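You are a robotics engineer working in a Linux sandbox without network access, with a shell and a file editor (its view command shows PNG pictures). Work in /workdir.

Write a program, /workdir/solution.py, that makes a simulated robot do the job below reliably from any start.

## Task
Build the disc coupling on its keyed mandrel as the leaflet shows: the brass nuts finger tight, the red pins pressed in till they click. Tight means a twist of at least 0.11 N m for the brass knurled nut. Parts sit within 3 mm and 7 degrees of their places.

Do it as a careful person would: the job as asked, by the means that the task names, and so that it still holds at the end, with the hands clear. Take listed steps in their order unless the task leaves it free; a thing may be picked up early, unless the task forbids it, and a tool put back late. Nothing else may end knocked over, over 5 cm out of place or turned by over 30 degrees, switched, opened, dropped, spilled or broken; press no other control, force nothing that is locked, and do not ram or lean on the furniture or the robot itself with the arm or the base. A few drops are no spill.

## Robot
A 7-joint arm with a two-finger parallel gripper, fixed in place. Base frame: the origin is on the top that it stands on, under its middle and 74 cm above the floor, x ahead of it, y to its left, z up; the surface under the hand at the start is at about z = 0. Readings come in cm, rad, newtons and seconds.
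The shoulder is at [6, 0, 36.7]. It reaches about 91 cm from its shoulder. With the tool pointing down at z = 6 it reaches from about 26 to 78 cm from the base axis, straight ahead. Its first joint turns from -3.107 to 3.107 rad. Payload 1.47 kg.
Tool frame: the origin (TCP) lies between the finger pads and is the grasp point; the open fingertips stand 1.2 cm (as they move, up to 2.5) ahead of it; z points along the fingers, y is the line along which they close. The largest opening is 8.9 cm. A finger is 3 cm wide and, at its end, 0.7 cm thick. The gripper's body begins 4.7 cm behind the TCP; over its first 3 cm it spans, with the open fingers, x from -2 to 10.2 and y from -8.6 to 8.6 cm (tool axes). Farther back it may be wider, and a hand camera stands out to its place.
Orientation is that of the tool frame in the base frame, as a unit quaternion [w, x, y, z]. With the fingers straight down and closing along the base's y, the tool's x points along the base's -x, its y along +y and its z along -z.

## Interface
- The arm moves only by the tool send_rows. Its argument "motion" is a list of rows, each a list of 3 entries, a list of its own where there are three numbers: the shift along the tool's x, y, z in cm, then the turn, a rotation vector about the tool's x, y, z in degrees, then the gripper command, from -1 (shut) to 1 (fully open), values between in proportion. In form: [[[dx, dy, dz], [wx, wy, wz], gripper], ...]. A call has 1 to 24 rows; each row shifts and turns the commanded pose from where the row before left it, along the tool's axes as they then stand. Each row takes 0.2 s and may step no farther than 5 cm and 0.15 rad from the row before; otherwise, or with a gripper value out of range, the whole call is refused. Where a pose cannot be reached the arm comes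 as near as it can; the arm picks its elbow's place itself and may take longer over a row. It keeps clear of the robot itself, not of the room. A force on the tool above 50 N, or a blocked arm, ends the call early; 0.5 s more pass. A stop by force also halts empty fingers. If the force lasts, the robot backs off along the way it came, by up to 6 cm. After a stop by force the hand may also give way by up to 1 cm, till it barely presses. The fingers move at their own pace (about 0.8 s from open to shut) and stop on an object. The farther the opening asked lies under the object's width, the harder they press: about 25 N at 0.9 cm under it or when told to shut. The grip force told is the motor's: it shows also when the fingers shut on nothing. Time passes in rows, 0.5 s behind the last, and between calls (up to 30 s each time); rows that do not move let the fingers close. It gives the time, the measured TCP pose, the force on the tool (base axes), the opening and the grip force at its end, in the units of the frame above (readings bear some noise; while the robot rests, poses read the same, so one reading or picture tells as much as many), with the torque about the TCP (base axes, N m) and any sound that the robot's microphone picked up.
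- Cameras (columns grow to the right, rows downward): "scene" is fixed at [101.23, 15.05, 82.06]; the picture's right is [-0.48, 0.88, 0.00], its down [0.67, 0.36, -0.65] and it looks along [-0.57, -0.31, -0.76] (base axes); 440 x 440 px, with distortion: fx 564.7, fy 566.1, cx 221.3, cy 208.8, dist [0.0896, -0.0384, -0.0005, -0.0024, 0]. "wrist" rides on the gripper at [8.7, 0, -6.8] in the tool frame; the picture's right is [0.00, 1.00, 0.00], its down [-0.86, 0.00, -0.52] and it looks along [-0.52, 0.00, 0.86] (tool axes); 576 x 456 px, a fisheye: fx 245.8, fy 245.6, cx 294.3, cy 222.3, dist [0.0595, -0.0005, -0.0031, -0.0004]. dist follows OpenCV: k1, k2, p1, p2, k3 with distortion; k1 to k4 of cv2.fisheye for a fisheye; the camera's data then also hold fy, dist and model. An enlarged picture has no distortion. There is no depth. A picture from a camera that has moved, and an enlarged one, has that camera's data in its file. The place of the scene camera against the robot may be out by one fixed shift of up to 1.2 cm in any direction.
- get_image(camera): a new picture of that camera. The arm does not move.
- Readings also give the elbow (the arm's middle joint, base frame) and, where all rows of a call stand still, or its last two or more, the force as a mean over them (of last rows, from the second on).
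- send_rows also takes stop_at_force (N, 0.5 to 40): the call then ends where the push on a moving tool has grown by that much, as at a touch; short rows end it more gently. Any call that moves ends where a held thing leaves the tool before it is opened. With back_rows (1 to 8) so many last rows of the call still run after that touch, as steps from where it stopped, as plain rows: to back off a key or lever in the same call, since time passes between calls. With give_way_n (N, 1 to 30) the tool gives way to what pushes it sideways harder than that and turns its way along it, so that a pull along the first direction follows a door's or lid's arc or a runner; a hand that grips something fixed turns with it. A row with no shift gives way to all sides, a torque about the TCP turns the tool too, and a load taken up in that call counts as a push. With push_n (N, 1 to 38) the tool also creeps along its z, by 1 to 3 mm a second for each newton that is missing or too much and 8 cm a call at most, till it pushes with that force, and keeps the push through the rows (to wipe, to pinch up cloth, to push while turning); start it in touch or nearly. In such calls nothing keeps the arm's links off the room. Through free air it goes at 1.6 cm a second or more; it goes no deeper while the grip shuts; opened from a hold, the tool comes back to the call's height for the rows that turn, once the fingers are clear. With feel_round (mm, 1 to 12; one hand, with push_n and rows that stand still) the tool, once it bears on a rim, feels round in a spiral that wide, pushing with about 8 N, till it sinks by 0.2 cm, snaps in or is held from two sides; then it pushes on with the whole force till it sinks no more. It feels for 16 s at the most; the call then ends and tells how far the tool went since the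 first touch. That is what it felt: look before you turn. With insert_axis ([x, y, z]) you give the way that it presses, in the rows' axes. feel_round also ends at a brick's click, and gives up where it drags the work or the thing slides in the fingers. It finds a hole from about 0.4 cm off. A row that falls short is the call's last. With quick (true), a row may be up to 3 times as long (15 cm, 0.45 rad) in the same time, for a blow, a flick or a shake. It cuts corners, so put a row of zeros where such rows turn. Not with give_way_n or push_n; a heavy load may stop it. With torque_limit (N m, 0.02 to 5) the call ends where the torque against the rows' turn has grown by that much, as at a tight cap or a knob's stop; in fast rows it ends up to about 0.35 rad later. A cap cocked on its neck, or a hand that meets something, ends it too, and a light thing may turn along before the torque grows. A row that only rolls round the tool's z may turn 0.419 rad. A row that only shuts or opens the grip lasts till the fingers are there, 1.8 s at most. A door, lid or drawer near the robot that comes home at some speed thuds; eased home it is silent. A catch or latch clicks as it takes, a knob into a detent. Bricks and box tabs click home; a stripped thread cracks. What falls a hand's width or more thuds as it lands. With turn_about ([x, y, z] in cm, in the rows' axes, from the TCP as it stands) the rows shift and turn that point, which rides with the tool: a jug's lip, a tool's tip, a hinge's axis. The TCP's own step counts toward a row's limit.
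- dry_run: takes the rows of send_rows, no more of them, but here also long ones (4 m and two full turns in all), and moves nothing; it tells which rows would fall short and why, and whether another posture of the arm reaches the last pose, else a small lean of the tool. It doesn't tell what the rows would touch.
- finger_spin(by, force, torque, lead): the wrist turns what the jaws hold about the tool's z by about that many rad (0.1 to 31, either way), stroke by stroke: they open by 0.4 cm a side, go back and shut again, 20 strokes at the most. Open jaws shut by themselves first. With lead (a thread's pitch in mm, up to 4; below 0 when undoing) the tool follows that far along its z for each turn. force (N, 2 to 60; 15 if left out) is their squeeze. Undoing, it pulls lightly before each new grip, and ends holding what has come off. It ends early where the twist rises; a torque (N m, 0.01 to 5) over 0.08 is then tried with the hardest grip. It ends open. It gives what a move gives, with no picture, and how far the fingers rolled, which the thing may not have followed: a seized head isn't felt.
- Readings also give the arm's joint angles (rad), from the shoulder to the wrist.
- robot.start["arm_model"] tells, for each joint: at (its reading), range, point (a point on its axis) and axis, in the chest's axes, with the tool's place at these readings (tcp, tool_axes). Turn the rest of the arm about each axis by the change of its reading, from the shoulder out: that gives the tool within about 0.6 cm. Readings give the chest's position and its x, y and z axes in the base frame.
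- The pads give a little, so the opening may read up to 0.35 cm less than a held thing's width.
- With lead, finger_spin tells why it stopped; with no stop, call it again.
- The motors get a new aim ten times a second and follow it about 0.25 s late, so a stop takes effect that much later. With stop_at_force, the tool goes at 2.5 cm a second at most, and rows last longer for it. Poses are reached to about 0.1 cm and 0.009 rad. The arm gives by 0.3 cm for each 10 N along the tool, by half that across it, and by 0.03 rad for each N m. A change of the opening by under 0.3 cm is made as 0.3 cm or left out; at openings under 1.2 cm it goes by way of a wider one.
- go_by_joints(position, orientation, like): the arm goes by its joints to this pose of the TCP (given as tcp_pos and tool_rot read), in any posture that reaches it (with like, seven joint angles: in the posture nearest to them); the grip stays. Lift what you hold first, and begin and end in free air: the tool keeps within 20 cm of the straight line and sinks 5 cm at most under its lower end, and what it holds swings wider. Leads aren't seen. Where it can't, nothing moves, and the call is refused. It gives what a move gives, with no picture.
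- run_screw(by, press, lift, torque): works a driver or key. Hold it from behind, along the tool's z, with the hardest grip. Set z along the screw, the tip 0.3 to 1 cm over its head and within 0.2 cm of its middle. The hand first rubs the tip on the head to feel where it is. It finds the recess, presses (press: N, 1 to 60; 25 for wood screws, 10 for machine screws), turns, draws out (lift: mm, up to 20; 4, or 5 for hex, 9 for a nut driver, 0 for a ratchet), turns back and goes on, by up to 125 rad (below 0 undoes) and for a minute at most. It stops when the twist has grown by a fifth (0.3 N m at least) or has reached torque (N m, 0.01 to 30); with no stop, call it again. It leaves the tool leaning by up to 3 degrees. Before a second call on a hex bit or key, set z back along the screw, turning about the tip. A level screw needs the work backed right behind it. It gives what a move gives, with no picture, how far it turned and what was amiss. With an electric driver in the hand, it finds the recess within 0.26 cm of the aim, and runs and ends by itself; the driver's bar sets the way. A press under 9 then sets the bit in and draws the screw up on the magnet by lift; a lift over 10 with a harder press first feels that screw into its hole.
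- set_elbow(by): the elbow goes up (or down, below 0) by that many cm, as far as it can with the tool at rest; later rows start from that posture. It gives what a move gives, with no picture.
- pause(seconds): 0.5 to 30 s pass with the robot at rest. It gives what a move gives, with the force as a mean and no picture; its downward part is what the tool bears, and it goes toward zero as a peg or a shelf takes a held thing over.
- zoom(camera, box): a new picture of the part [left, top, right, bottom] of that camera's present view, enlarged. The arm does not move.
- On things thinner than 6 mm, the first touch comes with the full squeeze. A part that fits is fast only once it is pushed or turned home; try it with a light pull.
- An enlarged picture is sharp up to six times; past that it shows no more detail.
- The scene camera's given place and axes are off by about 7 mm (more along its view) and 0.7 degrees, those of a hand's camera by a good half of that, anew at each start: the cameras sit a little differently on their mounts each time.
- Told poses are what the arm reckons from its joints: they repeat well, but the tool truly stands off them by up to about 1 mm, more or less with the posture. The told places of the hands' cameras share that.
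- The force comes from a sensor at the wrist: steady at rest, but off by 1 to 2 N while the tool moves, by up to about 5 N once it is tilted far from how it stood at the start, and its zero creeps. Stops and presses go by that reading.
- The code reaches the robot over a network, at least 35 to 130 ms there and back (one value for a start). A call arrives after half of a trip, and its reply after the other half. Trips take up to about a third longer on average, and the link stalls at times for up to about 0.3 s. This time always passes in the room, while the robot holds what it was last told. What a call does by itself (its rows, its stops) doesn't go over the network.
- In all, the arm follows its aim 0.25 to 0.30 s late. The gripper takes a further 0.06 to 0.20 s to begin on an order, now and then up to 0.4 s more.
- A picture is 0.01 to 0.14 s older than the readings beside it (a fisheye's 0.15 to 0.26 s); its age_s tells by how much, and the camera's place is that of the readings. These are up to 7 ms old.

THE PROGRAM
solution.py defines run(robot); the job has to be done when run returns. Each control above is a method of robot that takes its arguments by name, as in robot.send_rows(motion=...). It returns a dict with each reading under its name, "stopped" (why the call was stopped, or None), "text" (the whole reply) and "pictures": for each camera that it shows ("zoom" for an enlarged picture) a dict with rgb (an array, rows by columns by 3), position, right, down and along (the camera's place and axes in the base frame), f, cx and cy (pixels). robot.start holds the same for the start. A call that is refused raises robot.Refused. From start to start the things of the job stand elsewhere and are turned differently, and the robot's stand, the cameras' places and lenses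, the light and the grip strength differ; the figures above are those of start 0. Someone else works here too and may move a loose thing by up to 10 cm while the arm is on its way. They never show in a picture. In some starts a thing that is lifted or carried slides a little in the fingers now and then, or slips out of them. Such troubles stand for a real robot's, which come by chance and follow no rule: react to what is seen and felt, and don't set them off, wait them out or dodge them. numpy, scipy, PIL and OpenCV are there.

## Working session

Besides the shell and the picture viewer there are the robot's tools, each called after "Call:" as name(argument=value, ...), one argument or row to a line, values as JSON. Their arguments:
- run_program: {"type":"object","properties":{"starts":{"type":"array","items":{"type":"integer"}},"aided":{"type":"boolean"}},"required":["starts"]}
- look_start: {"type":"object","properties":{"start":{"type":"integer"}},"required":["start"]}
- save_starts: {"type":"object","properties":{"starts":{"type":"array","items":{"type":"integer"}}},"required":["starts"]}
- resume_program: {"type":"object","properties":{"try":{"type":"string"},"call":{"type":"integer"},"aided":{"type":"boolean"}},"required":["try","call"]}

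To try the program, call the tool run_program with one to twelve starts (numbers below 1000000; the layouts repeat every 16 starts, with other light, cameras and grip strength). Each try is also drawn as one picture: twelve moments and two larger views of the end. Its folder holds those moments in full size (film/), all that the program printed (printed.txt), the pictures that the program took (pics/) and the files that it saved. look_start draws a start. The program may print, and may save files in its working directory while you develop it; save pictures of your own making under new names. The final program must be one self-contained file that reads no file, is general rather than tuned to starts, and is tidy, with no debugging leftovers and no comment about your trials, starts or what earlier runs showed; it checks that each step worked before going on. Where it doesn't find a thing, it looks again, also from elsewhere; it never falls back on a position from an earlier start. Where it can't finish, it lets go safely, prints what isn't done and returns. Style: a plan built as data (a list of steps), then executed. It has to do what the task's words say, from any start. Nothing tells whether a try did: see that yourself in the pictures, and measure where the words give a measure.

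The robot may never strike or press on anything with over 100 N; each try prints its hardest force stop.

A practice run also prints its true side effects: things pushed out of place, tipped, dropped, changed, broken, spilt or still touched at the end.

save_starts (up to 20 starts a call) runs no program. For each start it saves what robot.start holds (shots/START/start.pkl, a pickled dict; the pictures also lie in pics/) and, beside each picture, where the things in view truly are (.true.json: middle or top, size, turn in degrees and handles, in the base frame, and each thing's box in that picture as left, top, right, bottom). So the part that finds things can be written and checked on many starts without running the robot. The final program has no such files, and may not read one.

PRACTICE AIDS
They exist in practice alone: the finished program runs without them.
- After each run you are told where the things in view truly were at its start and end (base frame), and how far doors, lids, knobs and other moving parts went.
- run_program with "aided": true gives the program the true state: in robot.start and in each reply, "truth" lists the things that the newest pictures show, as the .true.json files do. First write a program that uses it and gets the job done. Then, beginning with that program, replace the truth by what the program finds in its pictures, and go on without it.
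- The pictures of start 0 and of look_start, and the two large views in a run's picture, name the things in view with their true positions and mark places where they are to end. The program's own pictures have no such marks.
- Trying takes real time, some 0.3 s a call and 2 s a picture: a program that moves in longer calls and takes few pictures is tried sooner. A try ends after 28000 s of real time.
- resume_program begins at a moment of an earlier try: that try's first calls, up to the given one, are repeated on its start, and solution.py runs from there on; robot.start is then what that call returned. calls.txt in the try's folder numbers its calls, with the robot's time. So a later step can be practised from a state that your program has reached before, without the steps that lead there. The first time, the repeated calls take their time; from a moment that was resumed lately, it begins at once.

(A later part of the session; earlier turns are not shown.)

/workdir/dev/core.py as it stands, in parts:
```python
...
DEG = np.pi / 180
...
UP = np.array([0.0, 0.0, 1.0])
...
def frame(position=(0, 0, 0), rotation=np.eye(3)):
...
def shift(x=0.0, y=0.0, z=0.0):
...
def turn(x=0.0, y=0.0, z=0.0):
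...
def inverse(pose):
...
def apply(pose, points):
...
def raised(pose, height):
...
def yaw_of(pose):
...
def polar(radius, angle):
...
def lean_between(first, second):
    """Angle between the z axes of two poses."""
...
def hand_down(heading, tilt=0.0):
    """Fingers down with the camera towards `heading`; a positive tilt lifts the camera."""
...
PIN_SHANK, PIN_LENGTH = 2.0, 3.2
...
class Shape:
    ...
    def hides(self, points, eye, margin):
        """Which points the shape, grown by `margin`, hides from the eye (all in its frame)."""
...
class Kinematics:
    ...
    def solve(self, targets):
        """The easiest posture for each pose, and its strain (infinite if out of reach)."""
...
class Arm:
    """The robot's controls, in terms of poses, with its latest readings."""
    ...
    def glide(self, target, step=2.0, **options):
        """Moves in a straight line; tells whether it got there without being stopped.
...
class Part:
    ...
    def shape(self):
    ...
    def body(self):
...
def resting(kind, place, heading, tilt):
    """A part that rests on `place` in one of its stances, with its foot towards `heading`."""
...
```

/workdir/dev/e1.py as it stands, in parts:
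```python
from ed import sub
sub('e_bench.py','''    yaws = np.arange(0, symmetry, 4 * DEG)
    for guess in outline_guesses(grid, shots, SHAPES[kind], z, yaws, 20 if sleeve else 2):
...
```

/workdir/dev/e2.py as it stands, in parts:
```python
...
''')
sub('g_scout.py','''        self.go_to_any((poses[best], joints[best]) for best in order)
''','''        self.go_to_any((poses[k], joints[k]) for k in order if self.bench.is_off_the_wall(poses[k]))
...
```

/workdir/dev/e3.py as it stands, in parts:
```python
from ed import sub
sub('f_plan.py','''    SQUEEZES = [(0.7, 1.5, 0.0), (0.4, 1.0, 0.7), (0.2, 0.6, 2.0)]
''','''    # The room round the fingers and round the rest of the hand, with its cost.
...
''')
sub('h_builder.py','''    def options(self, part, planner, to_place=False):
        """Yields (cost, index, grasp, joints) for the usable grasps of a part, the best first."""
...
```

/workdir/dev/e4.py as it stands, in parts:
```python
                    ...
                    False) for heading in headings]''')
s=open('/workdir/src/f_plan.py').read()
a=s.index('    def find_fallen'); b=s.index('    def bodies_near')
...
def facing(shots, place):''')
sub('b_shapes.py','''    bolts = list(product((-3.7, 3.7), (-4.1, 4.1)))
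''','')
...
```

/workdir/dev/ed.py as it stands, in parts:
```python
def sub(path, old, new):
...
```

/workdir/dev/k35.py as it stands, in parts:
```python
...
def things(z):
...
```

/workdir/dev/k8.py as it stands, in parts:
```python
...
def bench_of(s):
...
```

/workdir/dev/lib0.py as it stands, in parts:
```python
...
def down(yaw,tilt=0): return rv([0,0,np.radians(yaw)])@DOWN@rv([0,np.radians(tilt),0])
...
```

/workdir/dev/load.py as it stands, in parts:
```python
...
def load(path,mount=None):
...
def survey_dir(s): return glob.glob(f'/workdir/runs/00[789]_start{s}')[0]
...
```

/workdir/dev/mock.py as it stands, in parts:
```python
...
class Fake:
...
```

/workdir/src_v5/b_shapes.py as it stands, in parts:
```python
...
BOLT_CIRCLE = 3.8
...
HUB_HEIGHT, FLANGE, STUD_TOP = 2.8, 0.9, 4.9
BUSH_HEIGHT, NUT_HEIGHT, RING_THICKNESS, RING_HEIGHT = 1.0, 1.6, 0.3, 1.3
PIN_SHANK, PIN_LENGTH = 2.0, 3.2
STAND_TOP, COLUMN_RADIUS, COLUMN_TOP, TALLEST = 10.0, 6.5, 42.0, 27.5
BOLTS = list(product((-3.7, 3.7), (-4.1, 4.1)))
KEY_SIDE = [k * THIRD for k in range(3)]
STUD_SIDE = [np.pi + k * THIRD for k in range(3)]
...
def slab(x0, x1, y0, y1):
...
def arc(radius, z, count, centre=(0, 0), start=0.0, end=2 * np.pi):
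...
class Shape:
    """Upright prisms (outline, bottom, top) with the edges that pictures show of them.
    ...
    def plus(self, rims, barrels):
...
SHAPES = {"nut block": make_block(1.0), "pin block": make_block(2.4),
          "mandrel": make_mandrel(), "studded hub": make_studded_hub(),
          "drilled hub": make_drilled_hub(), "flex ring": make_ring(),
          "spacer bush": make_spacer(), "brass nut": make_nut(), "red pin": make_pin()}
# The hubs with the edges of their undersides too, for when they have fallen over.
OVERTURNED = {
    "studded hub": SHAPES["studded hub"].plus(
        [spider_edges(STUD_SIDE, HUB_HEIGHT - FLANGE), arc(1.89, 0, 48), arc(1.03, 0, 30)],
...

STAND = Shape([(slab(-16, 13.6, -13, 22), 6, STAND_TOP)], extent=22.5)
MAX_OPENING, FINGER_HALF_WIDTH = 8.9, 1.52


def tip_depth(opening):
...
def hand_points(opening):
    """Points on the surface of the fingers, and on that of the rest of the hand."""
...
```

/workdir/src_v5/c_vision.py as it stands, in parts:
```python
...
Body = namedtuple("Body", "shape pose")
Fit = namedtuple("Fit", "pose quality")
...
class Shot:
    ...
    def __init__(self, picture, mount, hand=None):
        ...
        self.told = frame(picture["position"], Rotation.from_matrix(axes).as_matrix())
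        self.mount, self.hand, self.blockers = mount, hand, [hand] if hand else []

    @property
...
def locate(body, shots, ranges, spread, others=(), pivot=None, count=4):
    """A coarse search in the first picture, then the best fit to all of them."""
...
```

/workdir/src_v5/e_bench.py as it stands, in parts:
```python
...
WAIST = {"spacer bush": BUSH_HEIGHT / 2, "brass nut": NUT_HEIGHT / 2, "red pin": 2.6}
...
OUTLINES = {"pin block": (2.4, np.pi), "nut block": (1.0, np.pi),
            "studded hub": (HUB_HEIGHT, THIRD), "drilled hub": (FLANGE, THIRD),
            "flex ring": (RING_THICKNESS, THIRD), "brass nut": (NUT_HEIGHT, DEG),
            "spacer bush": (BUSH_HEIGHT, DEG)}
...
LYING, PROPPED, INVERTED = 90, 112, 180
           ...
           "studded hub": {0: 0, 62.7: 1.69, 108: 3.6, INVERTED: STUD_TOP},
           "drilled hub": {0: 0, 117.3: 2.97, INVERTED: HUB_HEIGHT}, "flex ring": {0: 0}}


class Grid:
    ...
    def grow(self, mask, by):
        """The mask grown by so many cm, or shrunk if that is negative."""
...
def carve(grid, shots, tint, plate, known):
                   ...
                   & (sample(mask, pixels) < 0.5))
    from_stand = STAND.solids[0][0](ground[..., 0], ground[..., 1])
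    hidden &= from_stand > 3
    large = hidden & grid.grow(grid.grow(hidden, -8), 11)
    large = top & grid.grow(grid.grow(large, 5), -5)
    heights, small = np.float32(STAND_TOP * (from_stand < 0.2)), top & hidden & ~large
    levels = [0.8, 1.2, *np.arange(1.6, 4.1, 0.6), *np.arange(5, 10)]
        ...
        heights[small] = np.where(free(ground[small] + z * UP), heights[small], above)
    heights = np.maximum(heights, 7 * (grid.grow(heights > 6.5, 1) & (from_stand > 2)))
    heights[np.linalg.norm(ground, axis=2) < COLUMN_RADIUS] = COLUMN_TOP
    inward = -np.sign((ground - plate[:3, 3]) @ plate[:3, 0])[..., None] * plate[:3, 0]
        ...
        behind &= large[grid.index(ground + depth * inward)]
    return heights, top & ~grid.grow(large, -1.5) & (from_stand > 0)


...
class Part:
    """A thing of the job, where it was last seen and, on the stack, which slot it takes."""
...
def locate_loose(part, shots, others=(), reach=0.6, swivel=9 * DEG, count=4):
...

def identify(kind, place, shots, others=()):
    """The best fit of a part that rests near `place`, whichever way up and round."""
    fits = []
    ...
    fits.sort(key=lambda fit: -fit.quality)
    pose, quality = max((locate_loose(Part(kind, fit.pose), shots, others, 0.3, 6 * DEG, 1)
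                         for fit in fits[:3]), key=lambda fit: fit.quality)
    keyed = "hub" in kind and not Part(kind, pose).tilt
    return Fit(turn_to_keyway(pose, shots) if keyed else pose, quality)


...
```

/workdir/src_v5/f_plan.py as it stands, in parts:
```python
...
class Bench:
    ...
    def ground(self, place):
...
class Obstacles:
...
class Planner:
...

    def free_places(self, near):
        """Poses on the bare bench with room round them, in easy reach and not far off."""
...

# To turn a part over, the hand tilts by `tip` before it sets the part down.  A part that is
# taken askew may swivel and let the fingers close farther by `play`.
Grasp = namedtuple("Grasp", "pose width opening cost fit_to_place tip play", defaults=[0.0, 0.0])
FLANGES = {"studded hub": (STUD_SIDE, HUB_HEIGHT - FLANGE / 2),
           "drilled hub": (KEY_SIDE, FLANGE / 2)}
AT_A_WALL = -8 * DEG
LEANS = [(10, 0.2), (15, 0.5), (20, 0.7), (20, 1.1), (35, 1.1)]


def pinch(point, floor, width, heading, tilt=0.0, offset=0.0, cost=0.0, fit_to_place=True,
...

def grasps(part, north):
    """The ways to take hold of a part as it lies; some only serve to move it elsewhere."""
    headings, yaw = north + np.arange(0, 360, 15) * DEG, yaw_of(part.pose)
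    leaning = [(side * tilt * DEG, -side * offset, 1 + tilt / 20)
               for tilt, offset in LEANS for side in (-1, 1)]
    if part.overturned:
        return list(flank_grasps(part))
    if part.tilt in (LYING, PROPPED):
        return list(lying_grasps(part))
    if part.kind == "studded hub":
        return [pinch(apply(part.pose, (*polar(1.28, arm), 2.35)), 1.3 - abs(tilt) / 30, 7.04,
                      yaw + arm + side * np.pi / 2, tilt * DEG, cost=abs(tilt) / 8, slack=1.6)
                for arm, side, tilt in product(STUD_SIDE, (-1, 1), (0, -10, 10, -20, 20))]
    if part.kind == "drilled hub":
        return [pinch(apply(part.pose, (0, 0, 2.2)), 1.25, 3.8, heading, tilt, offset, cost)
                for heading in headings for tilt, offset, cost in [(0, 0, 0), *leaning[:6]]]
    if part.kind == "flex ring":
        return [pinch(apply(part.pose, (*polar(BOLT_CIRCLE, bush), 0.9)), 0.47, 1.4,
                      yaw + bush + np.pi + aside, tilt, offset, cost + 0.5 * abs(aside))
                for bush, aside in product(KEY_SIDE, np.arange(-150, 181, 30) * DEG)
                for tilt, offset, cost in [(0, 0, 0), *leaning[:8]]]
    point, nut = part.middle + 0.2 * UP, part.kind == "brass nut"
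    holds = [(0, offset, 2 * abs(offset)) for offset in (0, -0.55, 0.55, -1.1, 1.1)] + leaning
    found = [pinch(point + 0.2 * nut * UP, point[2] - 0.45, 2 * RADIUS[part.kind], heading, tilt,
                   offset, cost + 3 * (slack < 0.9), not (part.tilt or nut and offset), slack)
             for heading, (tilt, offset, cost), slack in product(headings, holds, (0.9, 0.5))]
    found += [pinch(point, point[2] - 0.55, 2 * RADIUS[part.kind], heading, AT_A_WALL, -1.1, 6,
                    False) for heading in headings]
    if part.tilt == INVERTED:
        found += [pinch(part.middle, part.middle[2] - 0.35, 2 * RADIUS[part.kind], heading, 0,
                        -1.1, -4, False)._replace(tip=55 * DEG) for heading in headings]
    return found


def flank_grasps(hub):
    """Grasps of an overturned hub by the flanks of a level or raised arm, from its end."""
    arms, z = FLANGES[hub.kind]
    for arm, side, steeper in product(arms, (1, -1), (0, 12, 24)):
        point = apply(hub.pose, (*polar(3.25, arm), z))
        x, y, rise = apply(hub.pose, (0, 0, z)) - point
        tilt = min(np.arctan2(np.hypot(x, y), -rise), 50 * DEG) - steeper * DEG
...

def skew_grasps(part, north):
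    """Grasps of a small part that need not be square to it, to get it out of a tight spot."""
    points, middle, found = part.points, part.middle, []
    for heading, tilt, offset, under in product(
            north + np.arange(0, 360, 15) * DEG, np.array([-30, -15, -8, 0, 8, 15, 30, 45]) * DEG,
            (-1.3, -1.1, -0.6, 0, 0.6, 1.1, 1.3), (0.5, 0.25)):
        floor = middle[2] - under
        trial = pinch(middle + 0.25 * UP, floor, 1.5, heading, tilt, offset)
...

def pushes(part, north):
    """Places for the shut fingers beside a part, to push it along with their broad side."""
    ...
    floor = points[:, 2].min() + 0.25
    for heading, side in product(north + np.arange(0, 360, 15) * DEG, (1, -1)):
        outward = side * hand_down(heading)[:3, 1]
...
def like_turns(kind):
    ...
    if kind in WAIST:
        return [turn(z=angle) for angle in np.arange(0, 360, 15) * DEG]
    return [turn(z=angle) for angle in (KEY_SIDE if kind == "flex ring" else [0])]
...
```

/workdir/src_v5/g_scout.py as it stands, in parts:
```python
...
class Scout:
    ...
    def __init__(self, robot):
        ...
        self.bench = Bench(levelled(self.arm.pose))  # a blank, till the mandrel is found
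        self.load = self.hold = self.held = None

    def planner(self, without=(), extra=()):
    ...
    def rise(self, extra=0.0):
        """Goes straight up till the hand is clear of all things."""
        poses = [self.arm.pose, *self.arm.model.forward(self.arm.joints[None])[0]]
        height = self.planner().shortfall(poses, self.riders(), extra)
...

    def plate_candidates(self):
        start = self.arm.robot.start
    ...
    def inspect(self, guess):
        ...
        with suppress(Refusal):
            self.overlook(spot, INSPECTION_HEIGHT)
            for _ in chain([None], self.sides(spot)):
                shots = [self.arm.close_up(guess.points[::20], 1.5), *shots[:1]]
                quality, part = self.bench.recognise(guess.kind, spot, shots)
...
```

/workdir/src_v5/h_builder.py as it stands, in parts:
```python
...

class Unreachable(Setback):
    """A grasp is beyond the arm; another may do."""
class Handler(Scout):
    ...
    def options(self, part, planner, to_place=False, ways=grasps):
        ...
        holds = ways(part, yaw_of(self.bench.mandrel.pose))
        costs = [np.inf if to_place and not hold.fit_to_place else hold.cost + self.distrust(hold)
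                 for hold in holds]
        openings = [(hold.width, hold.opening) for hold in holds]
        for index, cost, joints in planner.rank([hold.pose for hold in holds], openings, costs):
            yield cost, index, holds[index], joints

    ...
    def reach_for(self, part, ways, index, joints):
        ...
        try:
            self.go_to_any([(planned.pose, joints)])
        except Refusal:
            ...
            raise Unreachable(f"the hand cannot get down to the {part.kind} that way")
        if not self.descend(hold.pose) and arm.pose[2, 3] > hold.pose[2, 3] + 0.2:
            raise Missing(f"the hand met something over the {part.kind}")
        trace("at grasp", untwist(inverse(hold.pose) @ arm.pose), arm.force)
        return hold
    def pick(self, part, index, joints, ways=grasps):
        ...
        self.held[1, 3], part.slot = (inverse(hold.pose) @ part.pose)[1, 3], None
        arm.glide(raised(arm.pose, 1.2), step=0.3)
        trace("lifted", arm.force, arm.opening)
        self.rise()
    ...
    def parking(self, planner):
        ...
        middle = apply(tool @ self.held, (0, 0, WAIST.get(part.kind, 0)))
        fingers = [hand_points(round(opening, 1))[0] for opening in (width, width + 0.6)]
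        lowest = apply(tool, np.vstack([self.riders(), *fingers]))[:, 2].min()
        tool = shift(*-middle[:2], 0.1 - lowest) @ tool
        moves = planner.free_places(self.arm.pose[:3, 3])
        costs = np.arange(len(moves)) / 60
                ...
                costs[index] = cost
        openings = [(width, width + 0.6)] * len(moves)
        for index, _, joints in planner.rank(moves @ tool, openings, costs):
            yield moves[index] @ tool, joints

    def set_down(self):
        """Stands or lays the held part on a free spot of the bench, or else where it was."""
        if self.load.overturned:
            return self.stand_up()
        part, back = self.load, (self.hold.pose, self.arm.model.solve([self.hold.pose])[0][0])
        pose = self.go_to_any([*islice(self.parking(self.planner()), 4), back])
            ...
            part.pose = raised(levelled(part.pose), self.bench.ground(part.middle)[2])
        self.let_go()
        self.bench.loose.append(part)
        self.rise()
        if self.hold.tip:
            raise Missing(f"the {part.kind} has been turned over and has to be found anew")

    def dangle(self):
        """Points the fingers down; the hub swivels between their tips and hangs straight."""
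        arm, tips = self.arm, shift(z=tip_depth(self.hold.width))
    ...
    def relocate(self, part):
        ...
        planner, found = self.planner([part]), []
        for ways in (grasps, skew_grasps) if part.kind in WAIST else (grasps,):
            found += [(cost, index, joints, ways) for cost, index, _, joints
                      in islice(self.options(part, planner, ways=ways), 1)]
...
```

```bash
cd /workdir/dev; cat > n3.py <<'E'
from ed import sub
# ---- shapes
sub('b_shapes.py','''STAND_TOP, COLUMN_RADIUS, COLUMN_TOP, TALLEST = 10.0, 6.5, 42.0, 27.5
''','''# The robot stands on a slab that juts out over a round pedestal.
STAND_BOTTOM, STAND_TOP, PEDESTAL_RADIUS = 5.8, 10.0, 11.0
COLUMN_RADIUS, COLUMN_TOP, TALLEST = 6.5, 42.0, 27.5
''')
sub('b_shapes.py','''# The hubs with the edges of their undersides too, for when they have fallen over.
OVERTURNED = {
''','''# The large parts with the edges of their undersides too, for when they have fallen over.
OVERTURNED = {
    "flex ring": SHAPES["flex ring"].plus(
        [arc(0.335, 0, 14, polar(BOLT_CIRCLE, angle)) for angle in KEY_SIDE + STUD_SIDE], []),
''')
sub('b_shapes.py','''STAND = Shape([(slab(-16, 13.6, -13, 22), 6, STAND_TOP)], extent=22.5)
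MAX_OPENING, FINGER_HALF_WIDTH = 8.9, 1.52

''','''STAND = Shape([(slab(-16, 13.6, -13, 22), STAND_BOTTOM, STAND_TOP)], extent=22.5)
MAX_OPENING, FINGER_HALF_WIDTH = 8.9, 1.52


def from_stand(points):
    """How far points lie outside the outline of the robot's stand."""
    return STAND.solids[0][0](points[..., 0], points[..., 1])

''')
sub('c_vision.py','''        self.mount, self.hand, self.blockers = mount, hand, [hand] if hand else []
''','''        self.mount, self.hand = mount, hand
        self.blockers = [hand, Body(STAND, frame())] if hand else []
''')
# ---- bench
sub('e_bench.py','''           "drilled hub": {0: 0, 117.3: 2.97, INVERTED: HUB_HEIGHT}, "flex ring": {0: 0}}''',
'''           "drilled hub": {0: 0, 117.3: 2.97, INVERTED: HUB_HEIGHT},
           "flex ring": {0: 0, INVERTED: RING_HEIGHT}}''')
sub('e_bench.py','''    from_stand = STAND.solids[0][0](ground[..., 0], ground[..., 1])
    hidden &= from_stand > 3
''','''    off_stand, off_axis = from_stand(ground), np.linalg.norm(ground, axis=2)
    hidden &= off_stand > 3
''')
sub('e_bench.py','STAND_TOP * (from_stand < 0.2)','STAND_TOP * (off_stand < 0.2)')
sub('e_bench.py','& (from_stand > 2)))','& (off_stand > 2)))')
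sub('e_bench.py','heights[np.linalg.norm(ground, axis=2) < COLUMN_RADIUS]','heights[off_axis < COLUMN_RADIUS]')
sub('e_bench.py','''    return heights, top & ~grid.grow(large, -1.5) & (from_stand > 0)''',
'''    return heights, top & ~grid.grow(large, -1.5) & (off_stand > -5) & (off_axis > PEDESTAL_RADIUS)''')
sub('e_bench.py','''def identify(kind, place, shots, others=()):''','''def locate_leaning(part, shots, others):
    """Fits a large part of which one side may have come to rest on something."""
    ranges = {0: (0.45, 0.15), 1: (0.45, 0.15), 2: (1.0, 0.5),
              3: (18 * DEG, 6 * DEG), 4: (18 * DEG, 6 * DEG)}
    pivot = frame(apply(part.pose, (0, 0, OUTLINES[part.kind][0])))
    return locate(part.body, shots, ranges, [0.4, 0.4, 0.8, 0.2, 0.2, 0.1], others, pivot)


def identify(kind, place, shots, others=()):''')
sub('e_bench.py','''    pose, quality = max((locate_loose(Part(kind, fit.pose), shots, others, 0.3, 6 * DEG, 1)
                         for fit in fits[:3]), key=lambda fit: fit.quality)
''','''    fits = [locate_loose(Part(kind, fit.pose), shots, others, 0.3, 6 * DEG, 1) for fit in fits[:3]]
    if kind not in WAIST and max(fit.quality for fit in fits) < 0.8:
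        leaning = [locate_leaning(Part(kind, fit.pose), shots, others) for fit in fits]
        fits += [Fit(pose, quality - 0.08) for pose, quality in leaning]
    pose, quality = max(fits, key=lambda fit: fit.quality)
''')
# ---- grasps
sub('f_plan.py','''# To turn a part over, the hand tilts by `tip` before it sets the part down.  A part that is
# taken askew may swivel and let the fingers close farther by `play`.
Grasp = namedtuple("Grasp", "pose width opening cost fit_to_place tip play", defaults=[0.0, 0.0])
''','''# To turn a part over, the hand tilts by `tip` before it sets the part down.  A part that is
# taken askew may swivel and let the fingers close farther by `play`.  Under the stand, the
# hand comes in along its own axis, from `run_in` back.
Grasp = namedtuple("Grasp", "pose width opening cost fit_to_place tip play run_in",
                   defaults=[0.0, 0.0, 0.0])
''')
sub('f_plan.py','''LEANS = [(10, 0.2), (15, 0.5), (20, 0.7), (20, 1.1), (35, 1.1)]

''','''LEANS = [(side * tilt * DEG, -side * offset, 1 + tilt / 20) for tilt, offset
         in [(10, 0.2), (15, 0.5), (20, 0.7), (20, 1.1), (35, 1.1)] for side in (-1, 1)]
HEADINGS = np.arange(0, 360, 15) * DEG


def entrance(hold):
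    """The pose that the hand comes straight down to on its way to a grasp."""
    return hold.pose @ shift(z=-hold.run_in)

''')
s=open('/workdir/src/f_plan.py').read()
a=s.index('def grasps(part, north):'); b=s.index('    point, nut = part.middle + 0.2 * UP')
s=s[:a]+'''def grasps(part, north):
    """The ways to take hold of a part as it lies; some only serve to move it elsewhere."""
    if part.kind in WAIST:
        on_its_side = part.tilt in (LYING, PROPPED)
        return list(lying_grasps(part)) if on_its_side else standing_grasps(part, north)
    if part.overturned and part.kind in FLANGES:
        return list(flank_grasps(part))
    if part.overturned:
        foot, holds = part.pose @ shift(z=RING_HEIGHT) @ turn(y=np.pi), inverted_ring_grasps()
    else:
        foot, holds = part.pose, upright_grasps(part.kind, north - yaw_of(part.pose))
    return [hold._replace(pose=foot @ hold.pose) for hold in holds]


def upright_grasps(kind, north):
    """Grasps of a hub or the ring, in its own frame."""
    if kind == "studded hub":
        return [pinch((*polar(1.28, arm), 2.35), 1.3 - abs(tilt) / 30, 7.04,
                      arm + side * np.pi / 2, tilt * DEG, cost=abs(tilt) / 8, slack=1.6)
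                for arm, side, tilt in product(STUD_SIDE, (-1, 1), (0, -10, 10, -20, 20))]
    if kind == "drilled hub":
        return [pinch((0, 0, 2.2), 1.25, 3.8, heading, tilt, offset, cost)
                for heading in north + HEADINGS for tilt, offset, cost in [(0, 0, 0), *LEANS[:6]]]
    return [pinch((*polar(BOLT_CIRCLE, bush), 0.9), 0.47, 1.4, bush + np.pi + aside, tilt, offset,
                  cost + 0.5 * abs(aside))
            for bush, aside in product(KEY_SIDE, np.arange(-150, 181, 30) * DEG)
            for tilt, offset, cost in [(0, 0, 0), *LEANS[:8]]]


def inverted_ring_grasps():
    """Grasps across a ring that stands on its bushes; the slanting ones serve to turn it over."""
    ways = [(-33, 0.7, 112, 0), (55, -1.1, -112, 1), (0, 0, 0, 8)]
    return [pinch((0, 0, RING_HEIGHT), 0.35, 8.3, heading, tilt * DEG, offset, cost, False)
            ._replace(tip=tip * DEG, play=0.4)
            for heading, (tilt, offset, tip, cost) in product(KEY_SIDE + STUD_SIDE, ways)]


def standing_grasps(part, north):
    """Grasps of a sleeve or pin that stands on either end."""
    headings = north + HEADINGS
'''+s[b:]
s=s.replace("for offset in (0, -0.55, 0.55, -1.1, 1.1)] + leaning","for offset in (0, -0.55, 0.55, -1.1, 1.1)] + LEANS")
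open('/workdir/src/f_plan.py','w').write(s)
sub('f_plan.py','''def skew_grasps(part, north):
    """Grasps of a small part that need not be square to it, to get it out of a tight spot."""
    points, middle, found = part.points, part.middle, []
    for heading, tilt, offset, under in product(
            north + np.arange(0, 360, 15) * DEG, np.array([-30, -15, -8, 0, 8, 15, 30, 45]) * DEG,
            (-1.3, -1.1, -0.6, 0, 0.6, 1.1, 1.3), (0.5, 0.25)):
''','''def skew_grasps(part, north, tilts=(-30, -15, -8, 0, 8, 15, 30, 45)):
    """Grasps of a small part that need not be square to it, to get it out of a tight spot."""
    points, middle, found = part.points, part.middle, []
    for heading, tilt, offset, under in product(north + HEADINGS, np.array(tilts) * DEG,
                                                (-1.3, -1.1, -0.6, 0, 0.6, 1.1, 1.3), (0.5, 0.25)):
''')
sub('f_plan.py','''def pushes(part, north):''','''def low_grasps(part, north):
    """Grasps with the hand laid low, to get a small part out from under the stand."""
    return [hold._replace(run_in=14.0) for hold in skew_grasps(part, north, (52, 58, 64))]


def pushes(part, north):''')
sub('f_plan.py','product(north + np.arange(0, 360, 15) * DEG, (1, -1))','product(north + HEADINGS, (1, -1))')
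sub('f_plan.py','for angle in np.arange(0, 360, 15) * DEG]','for angle in HEADINGS]')
sub('f_plan.py','''    def free_places(self, near):''','''    def can_run_in(self, hold):
        """Whether the hand can slide along its axis into a grasp that may be under the stand."""
        hand = np.vstack(hand_points(round(hold.opening, 1)))
        for back in np.arange(0, hold.run_in, 2):
            points = apply(hold.pose @ shift(z=-back), hand)
            under, z = from_stand(points) < 1, points[:, 2]
            wall = np.where(z < STAND_BOTTOM, PEDESTAL_RADIUS + 0.3, COLUMN_RADIUS + 2)
            if ((from_stand(points) < 0.2) & (z > STAND_BOTTOM - 0.2) & (z < STAND_TOP + 0.8)
                    | (np.hypot(*points[:, :2].T) < wall) | (z < 0.1)).any():
                return False
            if self.near(hold.pose[:3, 3]).headroom(points[~under], 0.4) < 0.1:
                return False
        return True

    def free_places(self, near):''')
# ---- scout
sub('g_scout.py','''        self.load = self.hold = self.held = None
''','''        self.load = self.hold = self.held = self.way_out = None
''')
sub('g_scout.py','''        """Goes straight up till the hand is clear of all things."""
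''','''        """Backs out of a close spot, then goes straight up till the hand is clear of all things."""
        if self.way_out is not None:
            way_out, self.way_out = self.way_out, None
            self.arm.glide(way_out, step=0.5)
''')
sub('g_scout.py','''    def plate_candidates(self):''','''    def vantages(self, place):
        """Yields each time that the camera has come to see a place on the bench from elsewhere."""
        if from_stand(place) > 2:
            yield self.overlook(place, INSPECTION_HEIGHT)
            yield from self.sides(place)
        else:
            poses = [frame(place) @ hand_down(heading, 60 * DEG) @ shift(z=-17)
                     for heading in HEADINGS]
            yield self.visit(poses, [-from_stand(pose[:3, 3]) for pose in poses])

    def plate_candidates(self):''')
sub('g_scout.py','''            self.overlook(spot, INSPECTION_HEIGHT)
            for _ in chain([None], self.sides(spot)):
''','''            for _ in self.vantages(spot):
''')
# ---- handler
sub('h_builder.py','''        costs = [np.inf if to_place and not hold.fit_to_place else hold.cost + self.distrust(hold)
                 for hold in holds]
        openings = [(hold.width, hold.opening) for hold in holds]
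        for index, cost, joints in planner.rank([hold.pose for hold in holds], openings, costs):
''','''        costs = [hold.cost + self.distrust(hold)
                 if (hold.fit_to_place or not to_place) and planner.can_run_in(hold) else np.inf
                 for hold in holds]
        openings = [(hold.width, hold.opening) for hold in holds]
        for index, cost, joints in planner.rank(list(map(entrance, holds)), openings, costs):
''')
sub('h_builder.py','self.go_to_any([(planned.pose, joints)])','self.go_to_any([(entrance(planned), joints)])')
sub('h_builder.py','''        if not self.descend(hold.pose) and arm.pose[2, 3] > hold.pose[2, 3] + 0.2:
            raise Missing(f"the hand met something over the {part.kind}")
''','''        unhindered = self.descend(entrance(hold))
        if unhindered and hold.run_in:
            self.way_out = entrance(hold)
            unhindered = arm.glide(hold.pose, step=0.4, stop_at_force=4)
        if not unhindered and arm.pose[2, 3] > hold.pose[2, 3] + 0.2:
            raise Missing(f"the hand met something on its way to the {part.kind}")
''')
sub('h_builder.py','''        arm.glide(raised(arm.pose, 1.2), step=0.3)
        trace''','''        if not hold.run_in:
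            arm.glide(raised(arm.pose, 1.2), step=0.3)
        trace''')
sub('h_builder.py','''        lowest = apply(tool, np.vstack([self.riders(), *fingers]))[:, 2].min()
''','''        lowest = min(apply(tool, np.vstack([self.riders(), *fingers]))[:, 2].min(),
                     apply(tool, hand_points(width)[1])[:, 2].min() - 0.6)
''')
sub('h_builder.py','''        if self.load.overturned:
            return self.stand_up()
''','''        if self.load.overturned and self.load.kind in FLANGES:
            return self.stand_up()
''')
sub('h_builder.py','''        self.let_go()
        self.bench.loose.append(part)
        self.rise()
        if self.hold.tip:
            raise Missing(f"the {part.kind} has been turned over and has to be found anew")
''','''        self.let_go()
        self.bench.loose.append(part)
        if part.kind == "flex ring" and self.hold.tip:  # it topples towards the palm
            self.way_out = self.arm.pose @ shift(z=-7)
        self.rise()
        if self.hold.tip or part.overturned:
            raise Missing(f"the {part.kind} has been let go of and has to be found anew")
''')
sub('h_builder.py','''        for ways in (grasps, skew_grasps) if part.kind in WAIST else (grasps,):
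''','''        families = [grasps, skew_grasps] + [low_grasps] * (from_stand(part.middle) < 4)
        for ways in families if part.kind in WAIST else [grasps]:
''')
E
python n3.py; cat k8.py | head -30; cat strip.py
```

```text
from load import *
import time,sys
cal=pickle.load(open('cal.pkl','rb'))
def bench_of(s):
    log,shots,truth,m=load(survey_dir(s)); m.error=cal[s][1]
    f=f'bench{s}.pkl'; b=Bench(cal[s][0])
    if os.path.exists(f):
        b.tint,b.relief,b.open,L=pickle.load(open(f,'rb')); b.loose=[Part(*l) for l in L]
    else:
        b.take_stock([z for z in shots[1:13] if z.kind!='zoom'],[z for z in shots[1:13] if z.kind=='zoom'])
        pickle.dump((b.tint,b.relief,b.open,[(p.kind,p.pose) for p in b.loose]),open(f,'wb'))
    return b,Kinematics(log[0][2])
def check(s):
    b,K=bench_of(s); plate=b.mandrel.pose; out=[]; t=time.time(); done=[]
    for kind,n in (('studded hub',1),('spacer bush',3),('flex ring',1),('brass nut',3),('drilled hub',1),('red pin',3)):
        for slot,part in enumerate([p for p in b.loose if p.kind==kind][:n]):
            res=[]
            for parts in ([p for p in b.parts if p is not part and p not in done],[p for p in [b.mandrel]+b.loose if p is not part]):
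                P=Planner(K,b,parts); G=grasps(part,yaw_of(plate))
                R=list(P.rank([g.pose for g in G],[(g.width,g.opening) for g in G],[g.cost for g in G]))
                ok=None
                for i,c,j in R:
                    if not G[i].fit_to_place: continue
                    T=[raised(nominal_seat(kind,slot,plate),JOINTS[kind].release)@r@inverse(part.pose)@G[i].pose for r in like_turns(kind)]
                    e=next(P.rank(T,[(G[i].width,G[i].opening)]*len(T),[0]*len(T)),None)
                    if e: ok=(c,e[1]); break
                res.append(ok)
                if ok: break
            d=np.hypot(part.middle[0]-6,part.middle[1])
            if res[0]: out.append(f'{res[0][0]:.1f}/{res[0][1]:.1f}')
"""Builds the final, self-contained solution.py from src/ without the trace calls."""
import ast, glob, sys
src = ''.join(open(f).read() for f in sorted(glob.glob('/workdir/src/[a-z]_*.py')))
drop = set()
for node in ast.walk(ast.parse(src)):
    if isinstance(node, ast.Expr) and isinstance(node.value, ast.Call) and getattr(node.value.func, 'id', '') == 'trace':
        drop |= set(range(node.lineno, node.end_lineno + 1))
out = ''.join(l for k, l in enumerate(src.splitlines(True), 1) if k not in drop)
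ast.parse(out); assert 'trace' not in out
open(sys.argv[1] if len(sys.argv) > 1 else '/workdir/solution.py', 'w').write(out)
for k, l in enumerate(out.splitlines(), 1):
    if len(l) > 100: print('long', k, len(l), l.strip()[:60])
print(len(out.splitlines()), 'lines')
```

```bash
cd /workdir/dev; python - <<'E'
from ed import sub
sub('h_builder.py','''        fingers = [hand_points(round(opening, 1))[0] for opening in (width, width + 0.6)]
        lowest = min(apply(tool, np.vstack([self.riders(), *fingers]))[:, 2].min(),
                     apply(tool, hand_points(width)[1])[:, 2].min() - 0.6)
''','''        fingers, rest = zip(*(hand_points(round(opening, 1)) for opening in (width, width + 0.6)))
        lowest = min(apply(tool, np.vstack([self.riders(), *fingers]))[:, 2].min(),
                     apply(tool, rest[0])[:, 2].min() - 0.6)
''')
E
cat > n4.py <<'E'
"""mock: an inverted ring, and small parts under the stand"""
from mock import *
import mock
def setup(seed):
    bench,K=bench_of(seed); log=pickle.load(open(survey_dir(seed)+'/log.pkl','rb'))
    r=Fake(log[0][2]); r.notes=notes=[]
    def trace(*a,**k):
        if a[0] in('relocate',): notes.append(f'{a[3]}')
        if a[0]=='set down': notes.append(f'down at {a[5].round(1)} tilt {np.degrees(np.arccos(-r.pose[2,2])):.0f} lean {lean_between(r.pose@r.b.held,frame())/DEG:.0f} low {apply(r.pose@r.b.held,r.b.load.shape.skin)[:,2].min():.1f}')
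    core.trace=trace
    core.Arm.close_up=lambda *a,**k: types.SimpleNamespace(blockers=[])
    core.locate=core.refine=lambda body,*a,**k: Fit(body.pose,.9)
    core.identify=lambda *a,**k: Fit(None,0)
    b=Builder(r); b.bench=bench; r.b=b; bench.depth=40
    return r,b,bench,notes
def ring(seed):
    r,b,bench,notes=setup(seed); t=time.time()
    p=[p for p in bench.loose if p.kind=='flex ring'][0]
    p.pose=resting(p.kind,p.middle*[1,1,0],seed*1.0,180).pose
    try: notes.append(str(b.relocate(p)))
    except Setback as e: notes.append(str(e)[:40])
    return f'{seed} {time.time()-t:.0f}s '+' '.join(notes)
def under(a):
    seed,kind,x,y,h=a
    r,b,bench,notes=setup(seed); t=time.time()
    p=[p for p in bench.loose if p.kind==kind][0]
    p.pose=resting(kind,np.array([x,y,0]),h*DEG,90 if kind=='red pin' else 0).pose
    try:
        list(b.vantages(p.middle*[1,1,0])); cam=(r.pose@b.arm.camera)[:3,3]
        notes.append(f'hidden {STAND.hides(p.points[::30],cam,0).mean():.1f}')
    except Setback as e: notes.append('V '+str(e)[:40])
    try: notes.append(str(b.relocate(p)))
    except Setback as e: notes.append(str(e)[:40])
    return f'{a} depth {-from_stand(p.middle):.1f} {time.time()-t:.0f}s '+' '.join(notes)
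if __name__=='__main__':
  from multiprocessing import Pool
  cv2.setNumThreads(1)
  P=Pool(2,maxtasksperchild=1)
  if 'ring' in sys.argv:
    for l in P.imap(ring,range(16)): print(l,flush=True)
  if 'under' in sys.argv:
    for l in P.imap(under,[(8,'red pin',10.6,-8.1,103),(8,'red pin',12.5,-3,10),(8,'red pin',13,5,50),(8,'spacer bush',11.5,-8,0),(8,'brass nut',14.5,-8,0),(9,'red pin',10,14,130),(9,'red pin',12,20,0),(11,'spacer bush',8,-11.5,0),(11,'spacer bush',6,-14,0),(12,'red pin',11,20,70),(15,'brass nut',2,-13.5,0),(13,'red pin',10,-11,200)]): print(l,flush=True)
E
time python n4.py ring under
```

```text
multiprocessing.pool.RemoteTraceback: 
"""
Traceback (most recent call last):
  File "/workdir/dev/n4.py", line 20, in ring
    try: notes.append(str(b.relocate(p)))
                          ~~~~~~~~~~^^^
  File "/workdir/dev/core.py", line 2184, in relocate
    families = [grasps, skew_grasps] + [low_grasps] * (from_stand(part.middle) < 4)
                                       ~~~~~~~~~~~~~^~~~~~~~~~~~~~~~~~~~~~~~~~~~~~~
TypeError: can't multiply sequence by non-int of type 'numpy.bool'
"""

The above exception was the direct cause of the following exception:

Traceback (most recent call last):
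  File "/workdir/dev/n4.py", line 40, in <module>
    for l in P.imap(ring,range(16)): print(l,flush=True)
             ~~~~~~^^^^^^^^^^^^^^^^
TypeError: can't multiply sequence by non-int of type 'numpy.bool'

real	0m1.421s
user	0m1.249s
sys	0m0.324s
```

```bash
cd /workdir/dev; python - <<'E'
from ed import sub
sub('h_builder.py','''        families = [grasps, skew_grasps] + [low_grasps] * (from_stand(part.middle) < 4)
        for ways in families if part.kind in WAIST else [grasps]:
''','''        for ways in (grasps, skew_grasps, low_grasps) if part.kind in WAIST else (grasps,):
''')
sub('f_plan.py','''    return [hold._replace(run_in=14.0) for hold in skew_grasps(part, north, (52, 58, 64))]
''','''    tilts = (52, 58, 64) if from_stand(part.middle) < 4 else ()
    return [hold._replace(run_in=14.0) for hold in skew_grasps(part, north, tilts)]
''')
E
time python n4.py ring under
```

```text
0 5s [(np.float64(0.1), 'grasps')] down at [ 55.5 -28.5   4.5] tilt 79 lean 68 low 0.6 the flex ring has been let go of and has
1 4s [(np.float64(0.7), 'grasps')] down at [  1.5 -48.9   4.5] tilt 79 lean 68 low 0.6 SHORT [  3.4 -50.1   4.9] [-0.83  0.53 -0.19] [-1.22  1.75 -0.16  0.38 -0.69  2.13  2.42] [[-1.17  1.67 -0.31  0.52 -0.52  2.05  2.42]] the flex ring has been let go of and has
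2 4s [(np.float64(0.5), 'grasps')] down at [ 56.3 -21.5   4.5] tilt 79 lean 68 low 0.6 SHORT [ 58.2 -18.7   5.1] [-0.57 -0.8  -0.19] [ 0.07  1.68 -0.1   0.5  -0.9   1.95  2.35] [[ 0.09  1.76 -0.19  0.37 -0.83  1.97  2.29]] the flex ring has been let go of and has
3 3s [(np.float64(0.5), 'grasps')] down at [ 37.3 -37.7   4.5] tilt 79 lean 68 low 0.6 the flex ring has been let go of and has
4 5s [(np.float64(0.6), 'grasps')] down at [ 53.1 -20.3   4.5] tilt 79 lean 68 low 0.6 SHORT [ 56.4 -16.6   5.4] [-0.64 -0.74 -0.19] [ 0.09  1.74 -0.11  0.37 -0.83  2.06  2.35] [[ 0.12  1.69 -0.22  0.48 -0.7   2.02  2.37]] the flex ring has been let go of and has
5 7s [(np.float64(0.1), 'grasps')] down at [ 39.  -34.2   4.5] tilt 79 lean 68 low 0.7 the flex ring has been let go of and has
6 5s [(np.float64(0.2), 'grasps')] down at [ 9.4 54.   4.5] tilt 79 lean 68 low 0.6 SHORT [ 5.6 55.1  5.2] [ 0.94 -0.27 -0.19] [ 1.99  1.68 -0.09  0.5  -0.89  1.96  2.36] [[ 2.01  1.76 -0.19  0.37 -0.81  1.99  2.3 ]] the flex ring has been let go of and has
7 4s [(np.float64(0.4), 'grasps')] down at [47.1 -9.7  4.5] tilt 79 lean 68 low 0.6 SHORT [52.  -5.5  5.7] [-0.74 -0.64 -0.19] [ 0.23  1.63 -0.1   0.55 -0.56  2.19  2.58] [[ 0.25  1.74 -0.21  0.35 -0.49  2.26  2.51]] the flex ring has been let go of and has
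8 4s [(np.float64(0.8), 'grasps')] down at [56.7  1.5  4.5] tilt 79 lean 68 low 0.7 the flex ring has been let go of and has
9 4s [(np.float64(0.2), 'grasps')] down at [ 41.3 -30.    4.5] tilt 79 lean 68 low 0.6 the flex ring has been let go of and has
10 4s [(np.float64(0.7), 'grasps')] down at [ 49.7 -23.4   4.5] tilt 79 lean 68 low 0.7 the flex ring has been let go of and has
11 4s [(np.float64(0.7), 'grasps')] down at [49.4 -5.3  4.5] tilt 79 lean 68 low 0.6 the flex ring has been let go of and has
12 5s [(np.float64(2.1), 'grasps')] down at [45.8 -2.4  4.5] tilt 79 lean 68 low 0.6 SHORT [47.9 -1.3  4.9] [-0.87 -0.45 -0.19] [ 0.2   1.66 -0.07  0.49 -0.34  2.31  2.78] [[ 0.24  1.64 -0.17  0.54 -0.25  2.29  2.76]] the flex ring has been let go of and has
13 4s [(np.float64(0.1), 'grasps')] down at [ 49.4 -11.6   4.5] tilt 79 lean 68 low 0.6 the flex ring has been let go of and has
14 4s [(np.float64(0.7), 'grasps')] down at [ 56.6 -25.4   4.5] tilt 79 lean 68 low 0.6 the flex ring has been let go of and has
15 6s [(np.float64(0.8), 'grasps')] down at [ 36.9 -31.2   4.5] tilt 79 lean 68 low 0.6 SHORT [ 36.  -36.1   5.4] [ 0.18  0.96 -0.19] [-1.23  1.66  0.08  0.49  0.62  2.19 -2.55] [[-1.26  1.69  0.19  0.45  0.52  2.2  -2.52]] the flex ring has been let go of and has
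(8, 'red pin', 10.6, -8.1, 103) depth 3.0 4s hidden 0.0 False
(8, 'red pin', 12.5, -3, 10) depth -39.6 9s hidden 0.0 [(np.float64(6.4), 'low_grasps')] down at [53.5 10.   2.8] tilt 64 lean 90 low -0.1 True
(8, 'red pin', 13, 5, 50) depth -41.2 10s hidden 0.0 [(np.float64(5.7), 'low_grasps')] down at [54.1  2.7  2.8] tilt 52 lean 90 low -0.1 True
(8, 'spacer bush', 11.5, -8, 0) depth -41.2 7s hidden 0.0 [(np.float64(5.3), 'low_grasps')] down at [55.4  3.7  2.8] tilt 58 lean 0 low -0.1 True
(8, 'brass nut', 14.5, -8, 0) depth -41.2 8s hidden 0.0 [(np.float64(5.1), 'low_grasps')] down at [54.1  2.6  3. ] tilt 52 lean 0 low -0.1 True
(9, 'red pin', 10, 14, 130) depth 3.6 3s hidden 0.1 False
(9, 'red pin', 12, 20, 0) depth -34.9 11s hidden 0.0 [(np.float64(4.5), 'low_grasps')] down at [48.4  3.4  2.8] tilt 52 lean 90 low -0.1 True
(11, 'spacer bush', 8, -11.5, 0) depth 1.5 4s hidden 0.0 False
(11, 'spacer bush', 6, -14, 0) depth -1.0 4s hidden 0.0 False
(12, 'red pin', 11, 20, 70) depth -23.7 12s hidden 0.0 [(np.float64(5.3), 'low_grasps')] down at [38.  33.3  2.6] tilt 64 lean 90 low -0.1 True
(15, 'brass nut', 2, -13.5, 0) depth -31.7 8s hidden 0.0 [(np.float64(5.1), 'low_grasps')] down at [  3.1 -43.9   3. ] tilt 52 lean 0 low -0.0 True
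(13, 'red pin', 10, -11, 200) depth 2.0 3s hidden 0.5 False
real	1m21.987s
user	2m28.419s
sys	0m5.597s
```

```bash
cd /workdir/dev; python - <<'E'
from ed import sub
s=open('/workdir/src/f_plan.py').read()
a=s.index('def low_grasps(part, north):'); b=s.index('def pushes(part, north):')
s=s[:a]+'''def low_grasps(part, north):
    """Grasps with the hand laid low, to get a small part out from under the stand.

    The fingertips go past its middle by `bite`.  A pin that lies crosswise can also be taken
    by the near rim of its head, short of the shank.
    """
    points, lying, found = part.points, part.tilt in (LYING, PROPPED), []
    head = points[apply(inverse(part.pose), points)[:, 2] > PIN_SHANK - 0.01]
    ways = list(product((part.heading if lying else north) + HEADINGS, (0.3, 0), [points]))
    if lying and part.kind == "red pin":
        ways += [(part.heading + side * np.pi / 2, -0.36, head) for side in (1, -1)]
    for (heading, bite, taken), tilt in product(ways, (52, 58, 64)):
        pose = frame(part.middle) @ hand_down(heading, tilt * DEG) @ shift(1.15, 0, bite - 2.48)
        span = span_between_pads(Grasp(pose, 1.5, 0, 0, False), taken)
        width = max(np.ptp(span) - 0.1, 0.6)
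        found.append(Grasp(pose @ shift(y=span.mean()), width, width + 0.8, 2 * width - 6 * bite + 3,
                           False, play=max(width - 1.2, 0), run_in=RUN_IN))
    return found if from_stand(part.middle) < 4 else []


'''+s[b:]
open('/workdir/src/f_plan.py','w').write(s)
sub('f_plan.py','''def skew_grasps(part, north, tilts=(-30, -15, -8, 0, 8, 15, 30, 45)):''','def skew_grasps(part, north):')
sub('f_plan.py','''    for heading, tilt, offset, under in product(north + HEADINGS, np.array(tilts) * DEG,
                                                (-1.3, -1.1, -0.6, 0, 0.6, 1.1, 1.3), (0.5, 0.25)):
''','''    for heading, tilt, offset, under in product(
            north + HEADINGS, np.array([-30, -15, -8, 0, 8, 15, 30, 45]) * DEG,
            (-1.3, -1.1, -0.6, 0, 0.6, 1.1, 1.3), (0.5, 0.25)):
''')
sub('f_plan.py','''AT_A_WALL = -8 * DEG
''','''AT_A_WALL, RUN_IN = -8 * DEG, 14.0
''')
sub('h_builder.py','''        openings = [(width, width + 0.6)] * len(moves)
        for index, _, joints in planner.rank(moves @ tool, openings, costs):
''','''        if self.hold.tip:
            costs = costs + planner.model.solve(moves @ tool @ BACKED_OFF)[1]
        openings = [(width, width + 0.6)] * len(moves)
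        for index, _, joints in planner.rank(moves @ tool, openings, costs):
''')
sub('h_builder.py','self.way_out = self.arm.pose @ shift(z=-7)','self.way_out = self.arm.pose @ BACKED_OFF')
sub('h_builder.py','''class Unreachable(Setback):''','''BACKED_OFF = shift(z=-6)


class Unreachable(Setback):''')
sub('/workdir/dev/n4.py',"""    try: notes.append(str(b.relocate(p)))
    except Setback as e: notes.append(str(e)[:40])
    return f'{a} depth {-from_stand(p.middle):.1f}""","""    d=-from_stand(p.middle)
    try: notes.append(str(b.relocate(p)))
    except Setback as e: notes.append(str(e)[:40])
    return f'{a} depth {d:.1f}""")
E
time python n4.py ring under | sed 's/np.float64//g' | cut -c1-220
```

```text
0 3s [((0.1), 'grasps')] down at [ 55.5 -28.5   4.5] tilt 79 lean 68 low 0.6 the flex ring has been let go of and has
1 4s [((0.7), 'grasps')] down at [ -1.8 -42.3   4.5] tilt 79 lean 68 low 0.6 the flex ring has been let go of and has
2 4s [((0.5), 'grasps')] down at [ 55.8 -21.4   4.5] tilt 79 lean 68 low 0.6 the flex ring has been let go of and has
3 4s [((0.5), 'grasps')] down at [ 37.3 -37.7   4.5] tilt 79 lean 68 low 0.6 the flex ring has been let go of and has
4 6s [((0.6), 'grasps')] down at [ 52.7 -20.1   4.5] tilt 79 lean 68 low 0.6 the flex ring has been let go of and has
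5 6s [((0.1), 'grasps')] down at [ 39.  -34.2   4.5] tilt 79 lean 68 low 0.7 the flex ring has been let go of and has
6 4s [((0.2), 'grasps')] down at [31.2 38.5  4.5] tilt 79 lean 68 low 0.6 the flex ring has been let go of and has
7 3s [((0.4), 'grasps')] down at [ 53.5 -12.2   4.5] tilt 79 lean 68 low 0.6 the flex ring has been let go of and has
8 4s [((0.8), 'grasps')] down at [56.7  1.5  4.5] tilt 79 lean 68 low 0.7 the flex ring has been let go of and has
9 4s [((0.2), 'grasps')] down at [ 41.3 -30.    4.5] tilt 79 lean 68 low 0.6 the flex ring has been let go of and has
10 4s [((0.7), 'grasps')] down at [ 49.7 -23.4   4.5] tilt 79 lean 68 low 0.7 the flex ring has been let go of and has
11 3s [((0.7), 'grasps')] down at [49.4 -5.3  4.5] tilt 79 lean 68 low 0.6 the flex ring has been let go of and has
12 4s [((2.1), 'grasps')] down at [47.3 31.2  4.5] tilt 79 lean 68 low 0.6 the flex ring has been let go of and has
13 3s [((0.1), 'grasps')] down at [ 49.4 -11.6   4.5] tilt 79 lean 68 low 0.6 the flex ring has been let go of and has
14 4s [((0.7), 'grasps')] down at [ 56.6 -25.4   4.5] tilt 79 lean 68 low 0.6 the flex ring has been let go of and has
15 4s [((0.8), 'grasps')] down at [ 37.8 -51.    4.5] tilt 79 lean 68 low 0.6 the flex ring has been let go of and has
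(8, 'red pin', 10.6, -8.1, 103) depth 3.0 9s hidden 0.0 [((7.7), 'low_grasps')] down at [53.1  3.1  2.7] tilt 64 lean 90 low -0.1 True
(8, 'red pin', 12.5, -3, 10) depth 1.1 8s hidden 0.0 [((6.4), 'low_grasps')] down at [53.6 10.   2.6] tilt 64 lean 90 low -0.1 True
(8, 'red pin', 13, 5, 50) depth 0.6 9s hidden 0.0 [((6.2), 'low_grasps')] down at [55.6  2.4  2.9] tilt 52 lean 90 low -0.0 True
(8, 'spacer bush', 11.5, -8, 0) depth 2.1 6s hidden 0.0 [((6.8), 'low_grasps')] down at [55.6  4.1  2.6] tilt 64 lean 0 low -0.1 True
(8, 'brass nut', 14.5, -8, 0) depth -0.9 7s hidden 0.0 [((5.6), 'low_grasps')] down at [55.5  3.8  2.7] tilt 64 lean 0 low -0.1 True
(9, 'red pin', 10, 14, 130) depth 3.6 10s hidden 0.1 [((6.0), 'low_grasps')] down at [48.6  4.1  2.6] tilt 64 lean 90 low -0.0 True
(9, 'red pin', 12, 20, 0) depth 1.6 9s hidden 0.0 [((5.1), 'low_grasps')] down at [48.5  3.7  2.9] tilt 52 lean 90 low -0.1 True
(11, 'spacer bush', 8, -11.5, 0) depth 1.5 2s hidden 0.0 False
(11, 'spacer bush', 6, -14, 0) depth -1.0 3s hidden 0.0 False
(12, 'red pin', 11, 20, 70) depth 2.0 9s hidden 0.0 [((5.4), 'low_grasps')] down at [36.4 35.   2.6] tilt 64 lean 90 low -0.1 True
(15, 'brass nut', 2, -13.5, 0) depth -0.5 8s hidden 0.0 [((5.6), 'low_grasps')] down at [  5.6 -40.7   2.7] tilt 64 lean 0 low -0.0 True
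(13, 'red pin', 10, -11, 200) depth 2.0 3s hidden 0.5 False
real	1m17.841s
user	2m20.039s
sys	0m5.795s
```

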